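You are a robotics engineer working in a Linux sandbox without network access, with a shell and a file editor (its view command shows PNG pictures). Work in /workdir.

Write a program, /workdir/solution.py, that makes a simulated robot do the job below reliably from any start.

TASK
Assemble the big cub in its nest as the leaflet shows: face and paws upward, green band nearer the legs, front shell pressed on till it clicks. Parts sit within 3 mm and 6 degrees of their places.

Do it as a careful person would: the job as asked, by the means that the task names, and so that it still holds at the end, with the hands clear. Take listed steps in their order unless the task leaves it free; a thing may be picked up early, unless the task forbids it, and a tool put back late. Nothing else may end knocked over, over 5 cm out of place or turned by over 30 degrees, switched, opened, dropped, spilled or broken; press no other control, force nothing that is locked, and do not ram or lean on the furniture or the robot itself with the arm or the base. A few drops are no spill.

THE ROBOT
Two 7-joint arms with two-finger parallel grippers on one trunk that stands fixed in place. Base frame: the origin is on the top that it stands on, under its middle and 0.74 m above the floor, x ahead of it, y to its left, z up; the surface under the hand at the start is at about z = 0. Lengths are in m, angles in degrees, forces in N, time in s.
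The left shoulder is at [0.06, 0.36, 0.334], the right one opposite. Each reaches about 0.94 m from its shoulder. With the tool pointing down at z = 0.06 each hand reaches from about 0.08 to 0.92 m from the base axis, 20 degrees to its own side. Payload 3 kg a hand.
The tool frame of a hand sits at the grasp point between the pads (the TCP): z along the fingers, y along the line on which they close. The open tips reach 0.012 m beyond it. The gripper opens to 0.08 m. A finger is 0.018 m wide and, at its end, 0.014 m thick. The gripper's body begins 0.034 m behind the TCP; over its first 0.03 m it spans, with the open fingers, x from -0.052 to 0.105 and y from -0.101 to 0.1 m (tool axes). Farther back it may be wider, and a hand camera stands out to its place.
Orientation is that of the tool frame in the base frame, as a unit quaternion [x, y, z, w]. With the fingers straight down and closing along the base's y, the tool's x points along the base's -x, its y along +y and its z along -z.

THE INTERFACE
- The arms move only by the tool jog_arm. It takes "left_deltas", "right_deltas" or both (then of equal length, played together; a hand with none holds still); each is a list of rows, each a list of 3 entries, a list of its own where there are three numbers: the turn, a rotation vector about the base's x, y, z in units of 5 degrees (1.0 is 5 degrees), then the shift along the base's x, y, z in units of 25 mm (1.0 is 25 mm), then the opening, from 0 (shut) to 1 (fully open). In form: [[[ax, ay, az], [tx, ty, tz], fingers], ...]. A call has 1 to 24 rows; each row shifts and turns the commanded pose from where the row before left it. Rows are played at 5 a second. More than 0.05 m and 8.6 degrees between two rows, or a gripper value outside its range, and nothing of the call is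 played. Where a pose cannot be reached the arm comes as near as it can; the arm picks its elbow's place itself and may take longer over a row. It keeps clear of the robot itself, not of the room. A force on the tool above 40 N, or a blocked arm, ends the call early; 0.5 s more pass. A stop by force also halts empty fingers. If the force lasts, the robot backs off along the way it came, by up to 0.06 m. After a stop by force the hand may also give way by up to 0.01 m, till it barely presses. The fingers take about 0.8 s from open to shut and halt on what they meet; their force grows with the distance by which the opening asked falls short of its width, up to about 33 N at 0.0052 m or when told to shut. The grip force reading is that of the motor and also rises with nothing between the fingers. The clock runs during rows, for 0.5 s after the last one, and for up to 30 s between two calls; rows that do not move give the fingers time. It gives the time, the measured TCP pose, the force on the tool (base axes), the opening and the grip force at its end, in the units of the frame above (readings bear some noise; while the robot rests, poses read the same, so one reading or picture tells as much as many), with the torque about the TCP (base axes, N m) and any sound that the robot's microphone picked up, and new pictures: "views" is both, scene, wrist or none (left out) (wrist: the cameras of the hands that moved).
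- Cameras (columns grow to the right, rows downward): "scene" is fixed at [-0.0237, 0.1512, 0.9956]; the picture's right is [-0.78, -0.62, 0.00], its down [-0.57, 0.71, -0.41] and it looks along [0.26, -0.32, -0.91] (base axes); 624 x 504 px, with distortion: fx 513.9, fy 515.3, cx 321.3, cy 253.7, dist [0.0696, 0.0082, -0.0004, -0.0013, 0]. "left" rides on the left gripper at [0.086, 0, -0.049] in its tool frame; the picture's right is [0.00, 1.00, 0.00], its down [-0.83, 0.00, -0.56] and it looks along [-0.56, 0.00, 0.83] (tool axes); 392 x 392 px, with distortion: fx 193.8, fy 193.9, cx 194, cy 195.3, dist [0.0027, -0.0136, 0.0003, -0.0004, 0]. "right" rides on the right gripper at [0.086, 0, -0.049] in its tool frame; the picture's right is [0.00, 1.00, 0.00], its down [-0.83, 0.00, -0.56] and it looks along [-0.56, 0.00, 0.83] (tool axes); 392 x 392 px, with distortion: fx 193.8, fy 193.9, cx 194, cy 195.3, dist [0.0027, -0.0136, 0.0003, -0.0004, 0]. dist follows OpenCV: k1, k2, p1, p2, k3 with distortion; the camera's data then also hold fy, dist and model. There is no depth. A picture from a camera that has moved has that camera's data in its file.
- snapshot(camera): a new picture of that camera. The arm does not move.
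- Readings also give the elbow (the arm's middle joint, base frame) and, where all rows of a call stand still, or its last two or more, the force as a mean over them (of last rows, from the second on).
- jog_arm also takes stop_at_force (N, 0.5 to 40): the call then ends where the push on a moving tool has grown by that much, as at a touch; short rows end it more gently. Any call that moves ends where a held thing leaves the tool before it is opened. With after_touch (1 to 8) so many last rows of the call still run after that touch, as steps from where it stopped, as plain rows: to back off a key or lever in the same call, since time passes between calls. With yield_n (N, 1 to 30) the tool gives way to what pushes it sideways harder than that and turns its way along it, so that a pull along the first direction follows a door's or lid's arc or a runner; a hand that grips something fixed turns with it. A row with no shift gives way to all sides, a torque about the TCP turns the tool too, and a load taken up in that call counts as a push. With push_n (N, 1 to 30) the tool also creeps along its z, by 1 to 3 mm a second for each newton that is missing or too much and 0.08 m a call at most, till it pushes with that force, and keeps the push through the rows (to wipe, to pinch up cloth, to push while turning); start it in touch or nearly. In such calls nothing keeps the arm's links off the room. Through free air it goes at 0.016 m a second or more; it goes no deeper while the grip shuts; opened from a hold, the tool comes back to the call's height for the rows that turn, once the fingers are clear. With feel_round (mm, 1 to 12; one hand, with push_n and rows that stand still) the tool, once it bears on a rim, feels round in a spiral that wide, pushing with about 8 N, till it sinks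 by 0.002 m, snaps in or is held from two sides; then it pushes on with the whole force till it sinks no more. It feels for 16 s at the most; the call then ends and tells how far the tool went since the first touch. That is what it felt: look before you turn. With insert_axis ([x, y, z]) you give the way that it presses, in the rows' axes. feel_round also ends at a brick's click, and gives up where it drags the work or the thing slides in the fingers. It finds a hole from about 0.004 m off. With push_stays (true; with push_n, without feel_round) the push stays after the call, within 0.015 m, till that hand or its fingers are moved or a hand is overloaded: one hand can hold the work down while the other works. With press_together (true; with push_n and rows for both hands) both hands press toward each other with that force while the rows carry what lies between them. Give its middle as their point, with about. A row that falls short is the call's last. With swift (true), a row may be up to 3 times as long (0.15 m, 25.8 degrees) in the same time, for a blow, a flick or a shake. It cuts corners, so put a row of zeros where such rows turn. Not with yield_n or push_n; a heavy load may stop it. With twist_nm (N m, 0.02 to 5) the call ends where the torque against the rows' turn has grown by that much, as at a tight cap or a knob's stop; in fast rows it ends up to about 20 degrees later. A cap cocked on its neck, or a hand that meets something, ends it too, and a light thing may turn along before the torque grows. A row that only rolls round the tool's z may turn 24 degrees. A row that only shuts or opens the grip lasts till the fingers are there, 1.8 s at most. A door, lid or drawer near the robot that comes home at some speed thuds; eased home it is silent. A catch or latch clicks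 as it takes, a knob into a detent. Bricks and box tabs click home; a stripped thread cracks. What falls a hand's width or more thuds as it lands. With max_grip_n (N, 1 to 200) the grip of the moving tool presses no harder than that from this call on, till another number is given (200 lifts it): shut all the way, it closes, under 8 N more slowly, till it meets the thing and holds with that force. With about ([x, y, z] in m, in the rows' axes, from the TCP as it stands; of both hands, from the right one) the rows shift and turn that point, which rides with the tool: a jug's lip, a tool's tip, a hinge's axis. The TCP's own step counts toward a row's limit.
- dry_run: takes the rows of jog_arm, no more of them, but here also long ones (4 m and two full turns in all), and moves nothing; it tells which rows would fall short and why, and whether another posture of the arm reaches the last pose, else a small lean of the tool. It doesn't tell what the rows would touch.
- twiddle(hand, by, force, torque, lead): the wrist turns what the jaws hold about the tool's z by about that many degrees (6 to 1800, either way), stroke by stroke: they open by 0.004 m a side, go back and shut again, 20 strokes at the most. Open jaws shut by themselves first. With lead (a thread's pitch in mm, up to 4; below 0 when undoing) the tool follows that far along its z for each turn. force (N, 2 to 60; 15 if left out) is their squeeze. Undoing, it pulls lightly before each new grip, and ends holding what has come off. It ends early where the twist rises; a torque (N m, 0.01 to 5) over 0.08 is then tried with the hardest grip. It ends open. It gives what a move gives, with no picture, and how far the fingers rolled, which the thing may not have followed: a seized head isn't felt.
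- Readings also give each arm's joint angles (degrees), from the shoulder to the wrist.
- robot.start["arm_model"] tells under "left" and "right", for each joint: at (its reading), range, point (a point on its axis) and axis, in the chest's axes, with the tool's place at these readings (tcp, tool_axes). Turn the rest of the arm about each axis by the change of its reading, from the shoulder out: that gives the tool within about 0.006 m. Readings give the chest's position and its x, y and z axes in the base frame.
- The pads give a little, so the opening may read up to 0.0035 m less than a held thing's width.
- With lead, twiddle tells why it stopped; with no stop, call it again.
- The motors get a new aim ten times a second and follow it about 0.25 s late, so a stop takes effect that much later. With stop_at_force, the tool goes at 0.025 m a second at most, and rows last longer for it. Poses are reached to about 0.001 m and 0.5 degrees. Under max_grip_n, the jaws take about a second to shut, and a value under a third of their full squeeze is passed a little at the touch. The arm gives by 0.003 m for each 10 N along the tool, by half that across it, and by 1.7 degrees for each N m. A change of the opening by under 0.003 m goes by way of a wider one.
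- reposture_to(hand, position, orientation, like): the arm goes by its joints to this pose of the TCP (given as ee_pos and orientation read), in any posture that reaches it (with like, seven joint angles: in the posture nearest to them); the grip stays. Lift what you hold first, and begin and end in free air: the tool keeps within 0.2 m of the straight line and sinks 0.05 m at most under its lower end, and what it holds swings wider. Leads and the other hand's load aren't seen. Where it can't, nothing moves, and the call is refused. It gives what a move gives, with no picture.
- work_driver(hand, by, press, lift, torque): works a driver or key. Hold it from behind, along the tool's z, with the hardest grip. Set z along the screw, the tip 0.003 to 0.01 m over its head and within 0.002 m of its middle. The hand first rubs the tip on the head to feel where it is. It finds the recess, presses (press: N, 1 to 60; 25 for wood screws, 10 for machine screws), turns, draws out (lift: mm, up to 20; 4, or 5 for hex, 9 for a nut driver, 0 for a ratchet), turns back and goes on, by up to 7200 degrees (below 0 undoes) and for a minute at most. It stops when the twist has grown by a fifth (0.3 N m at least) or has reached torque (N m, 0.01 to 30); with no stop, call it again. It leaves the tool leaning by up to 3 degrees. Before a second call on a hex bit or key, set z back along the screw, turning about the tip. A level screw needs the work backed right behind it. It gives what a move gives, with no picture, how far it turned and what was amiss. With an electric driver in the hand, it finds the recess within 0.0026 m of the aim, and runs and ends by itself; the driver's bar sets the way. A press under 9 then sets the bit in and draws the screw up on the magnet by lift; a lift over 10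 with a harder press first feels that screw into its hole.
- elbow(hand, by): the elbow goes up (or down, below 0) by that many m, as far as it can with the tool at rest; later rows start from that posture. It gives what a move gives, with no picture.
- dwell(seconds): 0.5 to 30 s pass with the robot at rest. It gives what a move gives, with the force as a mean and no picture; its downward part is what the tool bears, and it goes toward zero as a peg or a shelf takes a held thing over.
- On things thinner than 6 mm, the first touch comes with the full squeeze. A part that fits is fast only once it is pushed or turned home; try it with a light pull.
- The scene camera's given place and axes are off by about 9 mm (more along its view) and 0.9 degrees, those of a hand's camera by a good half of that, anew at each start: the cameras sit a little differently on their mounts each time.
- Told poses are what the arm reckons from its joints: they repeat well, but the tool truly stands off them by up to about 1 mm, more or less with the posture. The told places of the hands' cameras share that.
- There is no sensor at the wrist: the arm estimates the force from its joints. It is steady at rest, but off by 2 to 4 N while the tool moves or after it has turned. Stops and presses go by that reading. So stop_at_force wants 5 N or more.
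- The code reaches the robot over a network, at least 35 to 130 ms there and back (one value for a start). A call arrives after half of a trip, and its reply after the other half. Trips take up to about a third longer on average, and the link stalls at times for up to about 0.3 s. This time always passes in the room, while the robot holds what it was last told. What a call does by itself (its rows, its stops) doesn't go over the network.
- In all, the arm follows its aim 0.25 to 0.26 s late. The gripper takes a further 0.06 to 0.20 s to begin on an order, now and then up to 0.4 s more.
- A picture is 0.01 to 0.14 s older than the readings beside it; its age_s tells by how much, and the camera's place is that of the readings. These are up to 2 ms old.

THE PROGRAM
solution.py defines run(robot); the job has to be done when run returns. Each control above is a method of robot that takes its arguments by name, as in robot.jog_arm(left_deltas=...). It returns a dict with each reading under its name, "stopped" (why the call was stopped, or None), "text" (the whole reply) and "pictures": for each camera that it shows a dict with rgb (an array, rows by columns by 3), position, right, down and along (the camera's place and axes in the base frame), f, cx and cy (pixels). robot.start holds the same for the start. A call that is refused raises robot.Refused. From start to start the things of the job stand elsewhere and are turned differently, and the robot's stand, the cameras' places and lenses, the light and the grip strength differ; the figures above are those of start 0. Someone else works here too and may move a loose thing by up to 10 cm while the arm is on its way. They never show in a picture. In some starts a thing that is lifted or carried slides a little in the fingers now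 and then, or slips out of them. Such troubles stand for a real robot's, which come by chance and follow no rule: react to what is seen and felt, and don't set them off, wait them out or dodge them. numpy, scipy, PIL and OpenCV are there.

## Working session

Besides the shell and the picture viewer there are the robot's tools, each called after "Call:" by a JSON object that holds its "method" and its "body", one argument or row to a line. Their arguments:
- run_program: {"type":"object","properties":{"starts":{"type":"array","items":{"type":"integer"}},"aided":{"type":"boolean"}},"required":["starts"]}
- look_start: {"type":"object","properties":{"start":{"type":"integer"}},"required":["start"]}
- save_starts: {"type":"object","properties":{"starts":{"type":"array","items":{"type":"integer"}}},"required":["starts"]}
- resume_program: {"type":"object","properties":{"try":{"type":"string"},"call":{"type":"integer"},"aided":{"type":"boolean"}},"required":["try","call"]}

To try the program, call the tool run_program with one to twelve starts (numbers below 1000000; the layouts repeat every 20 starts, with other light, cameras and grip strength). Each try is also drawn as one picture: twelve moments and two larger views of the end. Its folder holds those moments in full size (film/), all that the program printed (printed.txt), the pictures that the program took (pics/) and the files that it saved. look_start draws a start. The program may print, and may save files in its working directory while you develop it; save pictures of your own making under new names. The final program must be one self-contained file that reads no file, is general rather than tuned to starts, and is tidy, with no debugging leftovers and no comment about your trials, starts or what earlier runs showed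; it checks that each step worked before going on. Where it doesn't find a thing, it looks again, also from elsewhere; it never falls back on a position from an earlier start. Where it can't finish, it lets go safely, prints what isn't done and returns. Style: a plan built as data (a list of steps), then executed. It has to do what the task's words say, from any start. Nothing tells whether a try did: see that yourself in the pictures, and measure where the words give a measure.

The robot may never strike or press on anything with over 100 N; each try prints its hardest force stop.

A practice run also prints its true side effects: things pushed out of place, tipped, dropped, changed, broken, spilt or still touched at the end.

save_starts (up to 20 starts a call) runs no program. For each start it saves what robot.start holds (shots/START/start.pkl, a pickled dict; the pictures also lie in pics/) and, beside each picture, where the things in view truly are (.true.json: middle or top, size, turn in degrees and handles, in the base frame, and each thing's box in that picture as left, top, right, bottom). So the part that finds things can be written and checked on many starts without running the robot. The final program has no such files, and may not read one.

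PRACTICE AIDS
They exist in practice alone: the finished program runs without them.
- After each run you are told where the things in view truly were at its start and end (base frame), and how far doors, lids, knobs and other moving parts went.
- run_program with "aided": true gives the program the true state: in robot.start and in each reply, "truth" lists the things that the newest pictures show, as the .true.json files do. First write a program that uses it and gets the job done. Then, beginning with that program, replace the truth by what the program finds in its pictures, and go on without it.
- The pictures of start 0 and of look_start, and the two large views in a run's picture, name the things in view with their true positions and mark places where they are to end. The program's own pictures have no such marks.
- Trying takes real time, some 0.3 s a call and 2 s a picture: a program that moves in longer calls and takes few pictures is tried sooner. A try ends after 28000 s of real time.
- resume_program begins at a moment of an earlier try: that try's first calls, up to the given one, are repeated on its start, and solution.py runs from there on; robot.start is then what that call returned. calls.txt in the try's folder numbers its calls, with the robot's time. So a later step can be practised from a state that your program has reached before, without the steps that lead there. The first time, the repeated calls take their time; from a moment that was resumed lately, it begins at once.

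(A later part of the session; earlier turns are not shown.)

```bash
cd /workdir; sed -n 1,330p dev/job.py
```

```text
from find import *


# ---------------------------------------------------------------- the job

SEATS = {"back shell": (BACK, np.eye(4)),  # in the leaflet's order, and in the back shell's frame
         **{name: (KINDS[name.split()[-1]], flat(x * MM, y * MM, yaw, 0.008)) for name, (x, y, yaw) in POSTS.items()},
         "front shell": (FRONT, shift(z=SHELL_RIM * MM))}
IN_POCKET = shift(z=POCKET_FLOOR * MM)

# Where a camera goes to look the table over: the hand, its eye and the point on the table that it looks at.
OUTLOOKS = [("left", (0.17, 0.12, 0.4), (0.31, 0.12)), ("right", (0.17, -0.1, 0.4), (0.31, -0.1)),
            ("right", (0.2, 0.16, 0.27), (0.1, 0.18)), ("left", (0.2, -0.14, 0.27), (0.1, -0.17)),
            ("right", (0.24, -0.17, 0.27), (0.35, -0.17)), ("left", (0.27, 0.27, 0.27), (0.35, 0.28)),
            ("right", (0.22, 0.02, 0.25), (0.3, 0.02)), ("left", (0.3, 0.36, 0.33), (0.35, 0.42)),
            ("right", (0.28, -0.33, 0.33), (0.3, -0.36)), ("right", (0.1, 0.14, 0.36), (-0.04, 0.14)),
            ("left", (0.1, -0.14, 0.36), (-0.04, -0.14))]
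NEST_VIEWS = [(-0.08, 0.02, 0.17), (0.0, 0.1, 0.17), (0.02, -0.1, 0.17), (0.05, 0.0, 0.18), (-0.03, 0.0, 0.22),
              (-0.06, -0.09, 0.2), (-0.06, 0.09, 0.2)]  # eyes, from the nest's middle
CUB_VIEWS = [(-0.03, 0.0, 0.17), (0.0, 0.07, 0.16), (0.0, -0.07, 0.16)]

GRIP_FORCE = 20  # N
HOVER = 0.035  # how far over a part the hand stops to look
CARRY = 0.026  # how far over its seat a part is brought
LEANS = range(-30, 51, 10)  # of a hand that takes a part; its camera goes down with the lower ones
# How a part may have moved in the fingers, likeliest first: by how much, and where the search for it begins.
SLIDES = [*((spreads(0.7, 0.3, 0.7, 2, 1, 6), turn("z", yaw)) for yaw in (0, 6, -6)),
          *((spreads(2, 0.4, 2, 5, 4, 5), nudge) for nudge in (
              np.eye(4), turn("y", 9), turn("y", -9), turn("z", 10), turn("z", -10), shift(x=0.004), shift(x=-0.004),
              shift(z=0.004), shift(z=-0.004)))]


class Grasp:
    """A way to hold a part. Frame is the tool's pose, and pinch where the pads meet it, both in the part's frame."""

    def __init__(self, hand, frame, pinch, width, cost, key):
        self.hand, self.frame, self.pinch, self.width, self.cost, self.key = hand, frame, pinch, width, cost, key
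        self.opening = self.posture = None
        self.seats = False  # whether the part can go to its seat in this grasp
        self.stroke = None  # for rolling a limb: how far the shut fingers go along the tool's y

    def varied(self, **changes):
        other = copy.copy(self)
        vars(other).update(changes)
        return other


def tips_below(lean):
    """How far the fingertips reach below the TCP of a leaning hand."""
    return TIP * np.cos(np.radians(lean)) + 0.009 * abs(np.sin(np.radians(lean)))


def grasps_of(part, holds, hands):
    """The ways to take a part from above, as it lies."""
    kind, into = part.kind, inv(part.place)
    for x, skew, cost in holds:
        middle = apply(part.place, (x * MM, 0, kind.bulk[2]))
        pinch = into @ flat(*middle[:2], yaw_of(part.place) + skew, middle[2])
        points = apply(inv(pinch), kind.shape.points)
        sides = points[np.abs(points[:, 0]) < 0.01, 1]
        pinch = pinch @ shift(y=(sides.min() + sides.max()) / 2)
        for about, lean in itertools.product((0, 180), LEANS):
            over = tips_below(lean) - TIP + kind.rise * (1 - np.cos(np.radians(lean)))
            frame = pinch @ flat(0, 0, about, over) @ turn("y", lean) @ shift(z=kind.rise) @ DOWN
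            blind = 0 if kind in (BACK, FRONT) else about / 3
            yield from (Grasp(hand, frame, pinch, np.ptp(sides), cost + blind + abs(lean),
                              (hand.side, kind.name, x, skew, about, lean)) for hand in hands)


def rolls_of(part, hands):
    """The ways to roll a fallen limb towards upright under the shut fingertips, each with where it would pass."""
    (x, radius), kind = part.kind.barrel, part.kind
    lie = np.degrees(np.arctan2(part.place[2, 1], part.place[2, 2]))
    axle = flat(*apply(part.place, (x, 0, kind.bulk[2]))[:2], yaw_of(part.place), part.bulk[2])
    for degrees in (lie,) if abs(lie) < 135 else (70, -70):
        way = radius * np.radians(degrees)
        swept = [axle @ shift(y=way * k) @ turn("x", -degrees * k) @ inv(axle) @ part.place for k in (0.3, 0.7, 1, 1.4)]
        for about, hand in itertools.product((0, 180), hands):
            frame = inv(part.place) @ axle @ flat(0, -way / 2, about, radius + TIP) @ DOWN
            roll = Grasp(hand, frame, frame, 0.0, about / 9, (hand.side, kind.name, "roll", round(degrees), about))
            yield roll.varied(stroke=2 * way * (-1 if about else 1)), np.array(swept)


def poises(kind, grasp):
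    """Poses in which a held part may be let go over the table, each with a cost: best is level, with no fall."""
    for lean in range(-50, 81, 10):
        tool = turn("y", lean) @ DOWN
        place = tool @ inv(grasp.frame)
        needs = (-apply(place, kind.shape.sketch)[:, 2].min(), tips_below(lean) + 0.0013,
                 (HAND_BALLS[:, 3] + 0.006 - apply(tool, HAND_BALLS[:, :3])[:, 2]).max())
        tilt, fall = tilt_of(place), max(needs) - needs[0]
        if kind.barrel and grasp.pinch[2, 2] < 0.7:
            tilt = tilt_of(place @ grasp.pinch)
        yield shift(z=max(needs)) @ place, 2 * tilt + 8 * max(tilt - 22, 0) + 6000 * fall


class Job:
    def __init__(self, robot):
        self.room, readings = Room(), dict(robot.start)
        self.hands = {side: Hand(robot, side, readings, self.room) for side in ("left", "right")}
        self.hands["left"].other, self.hands["right"].other = self.hands["right"], self.hands["left"]
        self.nest = self.leaflet = None
        self.outlooks = []  # the first pictures of the table
        self.loose, self.fitted = [], {}  # the parts on the table, and those on their seats
        self.held = self.grasp = None
        self.last_seen = []  # where parts went missing
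        self.trying, self.failures = None, collections.Counter()  # of grasps

    # -- what is where

    @property
    def clicked(self):
        return any("snap" in hand.heard for hand in self.hands.values())

    def scene(self, *without):
        """The shapes and poses of all that is known, the nest first, but for some parts."""
        parts = [*self.fitted.values(), *self.loose, *([self.held] if self.held else [])]
        return [(NEST, self.nest), (LEAFLET, self.leaflet @ turn("y", LEAFLET_LEAN)),
                *(part.item for part in parts if part not in without)]

    def floor_at(self, point):
        return NEST_TOP * MM * (box_gap(apply(inv(self.nest), point * (1, 1, 0)), *NEST_BOX) < 0)

    def update_room(self):
        self.room.clouds = {part: apply(part.place, part.kind.shape.cloud) for part in [*self.loose, *self.fitted.values()]}

    def seat(self, name):
        """Where a part belongs. Limbs and the head share out any skew of the back shell in the nest."""
        if name == "back shell":
            return self.nest @ IN_POCKET
        skew = 0 if name == "front shell" else self.skew("back shell")
        return self.fitted["back shell"].place @ SEATS[name][1] @ turn("z", -skew / 2)

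    def skew(self, name):
        return yaw_of(inv(self.seat(name)) @ self.fitted[name].place)

    def seated(self, name, part):
        error = inv(self.seat(name)) @ part.place
        return part.kind is SEATS[name][0] and np.linalg.norm(error[:3, 3]) < 0.0028 and tilt_of(error) < 7 and \
            abs(yaw_of(error)) < 22

    def sight_nest(self, look):
        """Moves the nest, with all that is in it, to where this picture shows it: each arm reckons a little off."""
        items = [(NEST, self.nest), *(part.item for part in self.fitted.values())]
        whole = Shape([(apply(inv(self.nest) @ m, s.points) / MM, s.faces, s.paint) for s, m in items])
        others = self.scene(*self.fitted.values())[1:]
        fit = best_fit(0.7, (Fit(look, whole, self.nest, spreads(mm, mm, mm * 0.7, 0.1, 0.1, 0.5), others, reach)
                             for mm, reach in ((1.5, 5), (4, 14))))
        if fit.match > 0.45:
            step = level(fit.place, fit.place[2, 3]) @ inv(self.nest)
            self.nest = step @ self.nest
            for part in self.fitted.values():
                part.place = step @ part.place
        return fit.match > 0.45

    def notice(self, look):
        """Brings the list of loose parts up to date with a picture, and gives those that it shows."""
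        finder = Finder(look, self.scene(*self.loose), self.floor_at, self.loose)
        seen = finder.parts()
        for old in list(self.loose):
            same = [part for part in seen if np.linalg.norm(part.bulk - old.bulk) < 0.02]
            if same and old.doubt < 0.8 * same[0].doubt and np.linalg.norm(same[0].bulk - old.bulk) < 0.004:
                seen.remove(same[0])
            elif same or look.read_at(cv2.erode(finder.bare.astype(np.uint8), np.ones((5, 5))), old.bulk):
                self.loose.remove(old)
                self.last_seen += [] if same else [old.bulk]
        self.loose += seen
        self.update_room()
        return seen

    def missing(self):
        wanted = collections.Counter(kind for name, (kind, _) in SEATS.items() if name not in self.fitted)
        return wanted - collections.Counter(part.kind for part in self.loose)

    def search(self):
        """Looks from ever more places till every part is accounted for."""
        near = [(side, (x + dx, y, 0.24), (x, y)) for x, y, _ in self.last_seen[-1:] for dx in (-0.04, 0.06)
                for side in sorted(self.hands, key=lambda s: self.hands[s].parked)]
        for side, eye, target in near + OUTLOOKS:
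            if not self.missing():
                break
            with contextlib.suppress(Trouble):
                self.notice(self.hands[side].gaze(eye, (*target, 0)))
        self.last_seen = []

    # -- the first steps

    def draw_back(self):
        for hand in self.hands.values():
            if hand.tool[0, 3] > 0.32:
                hand.glide(shift(-0.02, 0, 0.03) @ hand.aim)
                hand.glide(shift(0.3, hand.aim[1, 3], 0.42) @ DOWN, step=0.025)
        if any(hand.tool[0, 3] > 0.32 for hand in self.hands.values()):
            raise Trouble("the hands did not come back from the leaflet")

    def find_fixtures(self):
        self.outlooks = []
        for side, eye, target in OUTLOOKS:
            with contextlib.suppress(Trouble):
                self.outlooks.append(self.hands[side].gaze(eye, (*target, 0), opening=0))
                nest = find_nest(self.outlooks[-1])
                self.nest = self.nest if nest is None else level(nest)
            if len(self.outlooks) > 1 and self.nest is not None and self.set_fixtures():
                return
        raise Trouble("found no nest or no leaflet")

    def set_fixtures(self):
        self.leaflet = find_leaflet(self.outlooks)
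        if self.leaflet is not None:
            self.room.set_leaflet(self.leaflet @ shift(-0.003), 0.215)
            self.room.boxes["nest"] = (self.nest, *NEST_BOX)
            self.room.boxes["nest's lugs"] = (self.nest, (-0.013, -0.098, -1), (0.013, 0.098, 0.007))
        return self.leaflet is not None

    def calibrate_camera(self, side):
        hand, sightings, middle = self.hands[side], [], self.nest[:3, 3]
        for offset in NEST_VIEWS:
            with contextlib.suppress(Trouble):
                look = hand.gaze(middle + offset, middle + (0.03, 0, 0), opening=FULL_OPENING)
                place = find_nest(look)
                sightings += [] if place is None else [(look, place)]
            if len(sightings) == 4:
                self.nest = calibrate(hand, sightings)
                return
        raise Trouble(f"the {side} camera did not see the nest from enough sides")

    def find_parts(self):
        if not self.set_fixtures():
            raise Trouble("found no leaflet")
        for look in self.outlooks:
            self.notice(look)
        self.search()
        if self.missing():
            print("not found yet:", ", ".join(kind.name for kind in self.missing()))
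        self.room.boxes.pop("parts not seen yet", None)

    # -- choosing grasps

    def usable(self, grasps, place, height, without=(), spare=0.0):
        """Those grasps that can come down from a height to a part at this place, with opening, posture and cost."""
        gap, no_load, found = self.room.survey(without), np.zeros((0, 3)), []
        for hand in self.hands.values():
            chains, clear = [], []
            for grasp in (g for g in grasps if g.hand is hand):
                chain = np.array([shift(z=h) @ place @ grasp.frame for h in (height, 0)])
                for play, cost in ((0.014, 0), (0.009, 15), (0.005, 40)):
                    opening = min(grasp.width + play, FULL_OPENING)
                    if hand.tool_slack(gap, chain, opening, no_load, spare).min() > 0:
                        clear.append(grasp.varied(opening=opening, cost=grasp.cost + cost))
                        chains.append(chain)
                        break
            found += [grasp.varied(posture=posture, cost=grasp.cost + cost) for grasp, posture, cost
                      in zip(clear, *hand.postures_for(chains) if chains else ((), ())) if np.isfinite(cost)]
        return found

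    def cheapest(self, grasps, *visits):
        """The best of some grasps that is usable for all these visits, as for the last; None if there is none."""
        grasps = [grasp.varied(cost=grasp.cost + 70 * self.failures[grasp.key]) for grasp in grasps]
        grasps, found = sorted(grasps, key=lambda g: g.cost), []
        for first in range(0, len(grasps), 16):
            batch = grasps[first:first + 16]
            if any(grasp.cost < batch[0].cost + 50 * len(visits) for grasp in found):
                break
            for visit in visits:
                batch = self.usable(batch, *visit)
            found += batch
        return min(found, key=lambda g: g.cost, default=None)

    def direct_grasp(self, part, name):
        """The best grasp that takes a part to its seat."""
        grasps = [grasp.varied(seats=True) for grasp in grasps_of(part, part.kind.holds, self.hands.values())
                  if grasp.frame[2, 2] < -0.6 and abs(grasp.frame[2, 1]) < 0.15 and self.failures[grasp.key] < 2]
        return self.cheapest(grasps, (self.seat(name), CARRY), (part.place, HOVER, [part]))

    def best_roll(self, part):
        """The best way to roll a fallen limb where it lies."""
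        if part.kind.barrel and tilt_of(part.place) > 45:
            gap, sketch = self.room.survey([part], floor=-1), part.kind.shape.sketch
            rolls = [roll for roll, swept in rolls_of(part, self.hands.values())
                     if gap(apply(swept, sketch), 0 * sketch[:, 0]).min() > 0.004 and self.failures[roll.key] < 3]
            ends = [roll.varied(frame=roll.frame @ shift(y=roll.stroke), stroke=-roll.stroke) for roll in rolls]
            rolls = [end.varied(frame=end.frame @ shift(y=end.stroke), stroke=-end.stroke)
                     for end in self.usable(ends, part.place, HOVER, [part])]
            return self.cheapest(rolls, (part.place, HOVER, [part]))

    def any_grasp(self, part):
        """The best grasp to take a part elsewhere, and to turn it over if it is upside down."""
        grasps = [grasp.varied(cost=grasp.cost + min(cost for _, cost in poises(part.kind, grasp)))
                  for grasp in grasps_of(part, part.kind.any_holds, self.hands.values())]
        return self.cheapest(grasps, (part.place, HOVER, [part]))

    def choose(self, name):
        """The loose part for a seat and the grasp to take it by."""
        kind = SEATS[name][0]
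        for way in (lambda part: self.direct_grasp(part, name), self.best_roll, self.any_grasp):
            options = [(part, grasp) for part in self.loose if part.kind is kind and (grasp := way(part))]
            if options:
                return min(options, key=lambda option: option[1].cost)
        raise Trouble(f"found no {kind.name} that a hand can take")

    # -- taking a part

    def hover(self, part, grasp):
        """Goes over a part and gives a picture of it."""
        hand, self.trying = grasp.hand, grasp.key
        hand.other.park()
        hand.glide(opening=grasp.opening)
        hand.travel(shift(z=HOVER) @ part.place @ grasp.frame, grasp.posture)
        hand.glide(opening=grasp.width + 0.03, rest=1)
        return hand.look()

    def grip(self, part, grasp):
        """Goes down round a part and shuts the fingers on it."""
        hand, kind, aim = grasp.hand, part.kind, part.place @ grasp.frame
        if hand.glide(shift(z=0.02) @ aim, opening=grasp.opening) or hand.glide(aim, step=0.004, stop_at_force=12):
            raise Trouble(f"the fingers met something on their way to the {kind.name}")
        look = hand.look()
        fit = Fit(look, kind.shape, part.place, spreads(2, 2, 0.5, 1, 1, 3), self.scene(part), 6, grasp.pinch)
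        if grasp.seats and (fit.match < 0.45 or not alike(part, fit.place, 0.004, 8)):
            raise Trouble(f"the {kind.name} is not between the fingers")
        part.place = fit.place if fit.match > 0.45 else part.place
        aside = (inv(look.tool) @ part.place @ grasp.pinch)[1, 3]
        if abs(aside) > 0.4 * MM:
            hand.glide(hand.aim @ shift(y=aside), rest=1)
        hand.glide(opening=0, max_grip_n=GRIP_FORCE, rest=2)
        grasp.frame = inv(part.place) @ hand.tool
        grasp.frame = grasp.frame @ shift(y=(inv(grasp.frame) @ grasp.pinch)[1, 3])
        swings = [grasp.pinch @ turn("z", a) @ inv(grasp.pinch) for a in ((0,) if grasp.seats else (0, -30, 30))]
        hand.load = apply(inv(grasp.frame) @ np.array(swings), kind.shape.sketch).reshape(-1, 3)
        self.unlist(part)
```

```bash
cd /workdir; sed -n 330,640p dev/job.py
```

```text
        self.unlist(part)
        self.held, self.grasp = part, grasp
        self.check_grip()

    def unlist(self, part):
        self.loose = [other for other in self.loose if other is not part]
        self.fitted = {name: other for name, other in self.fitted.items() if other is not part}
        self.update_room()

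    def fetch(self, name):
        before, grasp = self.choose(name)
        self.notice(self.hover(before, grasp))
        part = min(self.loose, key=lambda p: np.linalg.norm(p.bulk - before.bulk), default=None)
        if part is None or part.kind is not before.kind or not alike(part, before.place, 0.012, 15):
            self.trying = None
            raise Trouble(f"the {before.kind.name} is not as it was last seen")
        if grasp.stroke:
            return self.roll(part, grasp)
        self.grip(part, grasp)
        grasp.hand.glide(shift(z=HOVER) @ grasp.hand.aim, step=0.008, rest=1)
        self.check_grip()
        if grasp.seats:
            self.gauge(grasp.hand.look(), settling=True)

    def roll(self, part, grasp):
        """Lays the shut fingertips on a fallen limb and draws them across it."""
        hand, aim = grasp.hand, part.place @ grasp.frame
        hand.glide(shift(z=0.02) @ aim, opening=0, rest=3)
        if hand.glide(shift(z=0.004) @ aim, step=0.004, rest=2, stop_at_force=12):
            raise Trouble(f"the fingers met something on their way to the {part.kind.name}")
        if any(force > 4 for force in hand.bear_down(aim, np.r_[-1:6] * MM)):
            hand.glide(hand.aim @ shift(0, grasp.stroke, 0.001), step=0.003, rest=2)
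        self.unlist(part)
        self.last_seen.append(part.bulk)
        hand.glide(shift(z=HOVER) @ hand.aim, step=0.008)
        hand.glide(opening=0.05, rest=1)
        self.notice(hand.look())

    def gripping(self):
        opening, width = self.grasp.hand.read("opening"), self.grasp.width
        return (width - 0.005 if self.grasp.seats else 0.003) < opening < width + 0.003

    def check_grip(self):
        if not self.gripping():
            raise Trouble(f"the {self.held.kind.name} is not in the fingers")

    def gauge(self, look, settling=False):
        """Measures where the held part is, takes note if it has moved in the fingers, and tells if that was clear."""
        self.check_grip()
        part, grasp, others = self.held, self.grasp, self.scene(self.held)
        shape, pinch, guess = part.kind.shape, grasp.pinch, look.tool @ inv(grasp.frame)
        settled = spreads(1, 0.2, 1, part.kind.roll, 2, 0.5 + part.kind.roll / 8)
        fit = Fit(look, shape, guess, settled if settling else spreads(0.4, 0.1, 0.4, 0.3, 1, 0.2), others,
                  4 if settling else 2.5, pinch)
        if fit.match < 0.8:
            slid = best_fit(0.8, (Fit(look, shape, guess, spread, others, 5, pinch, nudge) for spread, nudge in SLIDES))
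            fit, settling = (slid, True) if slid.match > max(fit.match + 0.1, 0.5) else (fit, settling)
        clear = fit.match > 0.42 and angle_of(inv(guess) @ fit.place) < 22
        part.place = fit.place if clear else guess
        if settling and clear:
            grasp.frame = inv(fit.place) @ look.tool
            grasp.hand.load = apply(inv(grasp.frame), shape.sketch)
        return clear

    # -- putting it in

    def sight_seat(self, name, look):
        if not self.sight_nest(look):
            raise Trouble("cannot see the nest")
        if name != "back shell":
            shell = self.fitted["back shell"]
            fit = Fit(look, BACK.shape, shell.place, spreads(0.5, 0.5, 0.1, 0.1, 0.1, 0.7), self.scene(shell), 3)
            shell.place = level(fit.place, self.seat("back shell")[2, 3]) if fit.match > 0.4 else shell.place
        return self.seat(name)

    def line_up(self, name, height, tries):
        """Looks, and shifts the held part at this height, till it is over its seat. Gives the aim that would seat it."""
        part, hand = self.held, self.grasp.hand
        for _ in range(tries):
            look = hand.look()
            if not self.gauge(look) and tries > 1:
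                self.grasp.seats = False
                raise Trouble(f"cannot see how the {part.kind.name} sits in the fingers")
            seat = self.sight_seat(name, look)
            aim, error = seat @ inv(part.place) @ hand.aim, inv(seat) @ part.place
            if np.linalg.norm(error[:2, 3]) < max(height / 10, 0.0016) and angle_of(error) < (2.5 if tries > 1 else 5):
                return aim
            if tries > 1:
                self.approach(shift(z=height) @ aim)
        raise Trouble(f"the {part.kind.name} does not line up with its seat")

    def approach(self, aim):
        if self.grasp.hand.glide(aim, step=0.004, rest=2, stop_at_force=10):
            raise Trouble(f"the {self.held.kind.name} did not get to its seat")

    def deliver(self, name):
        part, grasp, hand = self.held, self.grasp, self.grasp.hand
        fits = grasp.seats and part.kind is SEATS[name][0] and self.failures[grasp.key] < 2
        reach = fits and self.cheapest([grasp], (self.seat(name), CARRY, (), -0.0015))
        if not reach:
            return self.set_aside()
        self.trying = grasp.key
        hand.travel(shift(z=CARRY) @ self.seat(name) @ grasp.frame, reach.posture)
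        hand.glide(rest=1)
        self.approach(shift(z=0.016) @ self.line_up(name, CARRY, 4))
        self.approach(shift(z=0.009) @ self.line_up(name, 0.016, 4))
        self.lower(self.line_up(name, 0.009, 1), press=name == "front shell")
        if not self.clicked:
            self.gauge(hand.look(), settling=True)
            if not alike(part, self.seat(name), 0.0035, 10):
                raise Trouble(f"the {part.kind.name} does not go down onto its seat")
        self.fitted[name], part.place = part, self.seat(name)
        self.verify(self.release(reach.opening))
        if name not in self.fitted:
            raise Trouble(f"the {name} did not stay on its seat")

    def lower(self, aim, press=False):
        """Lowers the held part till it bears, or presses it home."""
        for force in self.grasp.hand.bear_down(aim, np.r_[-5, -2, 0:12 if press else 2] * MM):
            if not self.clicked:
                self.check_grip()
            if force > (4 if not press else 6 if self.clicked else 25):
                break

    def release(self, opening):
        """Lets go, rises, and gives a picture from there."""
        hand = self.grasp.hand
        hand.glide(opening=opening, rest=2)
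        hand.load, self.held, self.grasp = hand.load[:0], None, None
        hand.glide(shift(z=HOVER) @ hand.aim, step=0.008)
        hand.glide(opening=opening + 0.03, rest=1)
        return hand.look()

    def inspect(self, look):
        """Measures in a picture how the parts put in so far lie, and tells of each that shows whether it is seated."""
        verdicts = {}
        self.sight_nest(look)
        for name in [name for name in SEATS if name in self.fitted][int("front shell" in self.fitted):]:
            part, others = self.fitted[name], self.scene(self.fitted[name])
            spread = spreads(0.7, 0.7, 0.3, 0.5, 0.5, 2) if part.kind is BACK else spreads(0.7, 0.7, 1, 2, 2, 3)
            fit = best_fit(0.7, (Fit(look, part.kind.shape, part.place @ turn("z", yaw), spread, others, 5)
                                 for yaw in (0, 5, -5, 10, -10, 15, -15)))
            if fit.seen > 60:
                verdicts[name] = fit.match > 0.5 and self.seated(name, Part(part.kind, fit.place))
                if verdicts[name]:
                    part.place = level(fit.place, self.seat(name)[2, 3]) if part.kind is BACK else fit.place
        self.update_room()
        return verdicts

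    def verify(self, look=None):
        """Checks the parts put in so far, from more sides if in doubt, and strikes off those that are not seated."""
        doubts = {name for name in self.fitted if name != "back shell" or len(self.fitted) == 1}
        if look is not None:
            doubts &= {name for name, seated in self.inspect(look).items() if not seated}
        hand, middle = min(self.hands.values(), key=lambda hand: hand.parked), self.nest[:3, 3]
        for offset in CUB_VIEWS:
            if doubts:
                with contextlib.suppress(Trouble):
                    verdicts = self.inspect(hand.gaze(middle + offset, middle + (0.02, 0, 0.02), opening=FULL_OPENING))
                    doubts -= {name for name, seated in verdicts.items() if seated}
        for name in doubts:
            print(f"the {name} is off its seat")
            if not self.clicked:
                self.last_seen.append(self.fitted[name].bulk)
                self.unlist(self.fitted[name])

    def set_aside(self):
        """Puts the held part down on a free patch of the table, as nearly upright as the hand can turn it."""
        grasp, hand, kind = self.grasp, self.grasp.hand, self.held.kind
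        spots = np.mgrid[0.16:self.leaflet[0, 3] - 0.06:0.03, -0.27:0.28:0.03, 0:1].reshape(3, -1).T
        free = np.minimum.reduce([box_gap(apply(inv(self.nest), spots), *NEST_BOX) - 0.02,
                                  np.linalg.norm(np.abs(spots) - (0.06, 0.36, 0), axis=1) - 0.18,
                                  self.leaflet[0, 3] - spots[:, 0] - 0.05,
                                  *(np.linalg.norm(spots - p.bulk, axis=1) - 0.035 for p in self.loose)])
        costs = 4000 * np.maximum(0.06 - free, 0) + 300 * np.linalg.norm(spots - hand.tool[:3, 3], axis=1)
        offers = []
        for place, cost in poises(kind, grasp):
            tool = shift(*-apply(place, kind.bulk)[:2]) @ place @ grasp.frame
            offers += [grasp.varied(frame=flat(*spots[k, :2], yaw_of(hand.tool @ DOWN) + yaw) @ tool, key=None,
                                    cost=cost + costs[k] + abs(yaw) / 5 + hand.rng.uniform(0, 25))
                       for k in np.argsort(costs)[:10] for yaw in range(-135, 181, 45)]
        reach = self.cheapest(offers, (np.eye(4), HOVER))
        if reach is None:
            raise Trouble(f"found no room to put the {kind.name} down")
        hand.travel(shift(z=HOVER) @ reach.frame, reach.posture)
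        self.check_grip()
        if not hand.glide(shift(z=0.009) @ reach.frame, step=0.004, rest=2, stop_at_force=12):
            self.lower(shift(z=0.001) @ reach.frame)
        self.last_seen.append(hand.tool[:3, 3])
        self.notice(self.release(hand.read("opening") + 0.014))

    def fit(self, name):
        """Puts a part on its seat, after any earlier one that has come off again."""
        for _ in range(2 * len(SEATS)):
            empty = [seat for seat in list(SEATS)[:list(SEATS).index(name) + 1] if seat not in self.fitted]
            if not empty:
                return
            if self.held is not None:
                self.deliver(empty[0])
                continue
            self.search()
            part = next((part for part in self.loose if self.seated(empty[0], part)), None)
            if part is None:
                self.fetch(empty[0])
            else:
                self.unlist(part)
                self.fitted[empty[0]] = part
        raise Trouble(f"the {name} is still not in")

    def straighten(self, name):
        """Turns a part on its seat till it points the right way."""
        part = self.fitted[name]
        grasps = [grasp.varied(seats=True) for grasp in grasps_of(part, part.kind.holds, self.hands.values())]
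        grasp = self.cheapest(grasps, (part.place, HOVER, [part]))
        if grasp and self.inspect(self.hover(part, grasp)).get(name) and abs(self.skew(name)) > 1.5:
            self.grip(part, grasp)
            self.fitted[name] = part
            step = part.place @ turn("z", -self.skew(name)) @ inv(part.place)
            grasp.hand.glide(step @ grasp.hand.aim, step=0.001, rest=2, stop_at_force=10)
            part.place = step @ part.place
            self.verify(self.release(grasp.opening))

    def true_up(self):
        self.verify()
        for name in SEATS:
            for _ in range(2):
                if name in self.fitted and name != "front shell" and abs(self.skew(name)) > (2.5 if name == "back shell" else 3):
                    print(f"the {name} is turned by {self.skew(name):.1f} degrees")
                    self.straighten(name)

    def press_home(self):
        """If the front shell has not clicked yet: presses on it with the fingertips."""
        self.fit("front shell")
        if self.clicked:
            return
        top, hand = self.fitted["front shell"].place @ shift(z=0.0172 + TIP), min(self.hands.values(), key=lambda h: h.parked)
        hand.glide(opening=0, rest=2)
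        hand.go([shift(z=0.02) @ top @ turn("z", yaw) @ DOWN for yaw in range(0, 360, 45)])
        hand.glide(shift(z=-0.014) @ hand.aim, step=0.004, rest=2, stop_at_force=10)
        any(self.clicked or force > 25 for force in hand.bear_down(hand.aim, np.r_[2:21:2] * MM))
        hand.glide(shift(z=HOVER) @ hand.aim, step=0.008)
        if not self.clicked:
            self.loose.append(self.fitted.pop("front shell"))
            self.fetch("front shell")
            self.set_aside()
            self.verify()
            raise Trouble("the front shell did not click")

    def stand_clear(self):
        for hand in self.hands.values():
            hand.park()

    def recover(self):
        """After trouble: finds out whether a part is still held, and brings the hands up."""
        self.failures.update([self.trying] if self.trying else [])
        self.trying = None
        for hand in self.hands.values():
            hand.aim = hand.tool
        if self.held is not None:
            hand = self.grasp.hand
            hand.glide(rest=4)
            if self.held in self.fitted.values():
                self.verify(self.release(self.grasp.opening))
            elif not self.gripping():
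                self.last_seen.append(hand.tool[:3, 3])
                self.notice(self.release(max(hand.read("opening") + 0.005, 0.02)))
        for hand in self.hands.values():
            if hand.aim[2, 3] < 0.06:
                hand.glide(shift(z=HOVER) @ hand.aim, step=0.008)

    def give_up(self):
        """Puts down what is held, and draws the hands back."""
        for action in (Job.set_aside, Job.set_aside, Job.let_go, Job.stand_clear):
            if self.held is not None or action is Job.stand_clear:
                with contextlib.suppress(Trouble):
                    action(self)

    def let_go(self):
        hand = self.grasp.hand
        hand.glide(shift(z=0.02 - hand.tool[2, 3]) @ hand.tool, step=0.008, stop_at_force=6)
        self.release(hand.read("opening") + 0.01)


def alike(part, place, distance, degrees):
    return (np.linalg.norm(part.bulk - apply(place, part.kind.bulk)) < distance
            and angle_of(inv(place) @ part.place) < degrees)


PLAN = [(Job.draw_back,), (Job.find_fixtures,), (Job.calibrate_camera, "right"), (Job.calibrate_camera, "left"),
        (Job.find_parts,), (Job.fit, "back shell"), (Job.true_up,), (Job.fit, "left leg"), (Job.fit, "right leg"),
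        (Job.fit, "left arm"), (Job.fit, "right arm"), (Job.fit, "head"), (Job.true_up,), (Job.fit, "front shell"),
        (Job.press_home,), (Job.true_up,), (Job.stand_clear,)]
TRIES = 20


def run(robot):
    job = Job(robot)
    for number, (action, *arguments) in enumerate(PLAN):
        for _ in range(TRIES):
            try:
                action(job, *arguments)
                break
            except Trouble as trouble:
                print(trouble)
                with contextlib.suppress(Trouble):
                    job.recover()
        else:
            job.give_up()
            print("not done:", ", ".join(" ".join([a.__name__.replace("_", " "), *rest]) for a, *rest in PLAN[number:]))
            return
    print("the cub is assembled")
```

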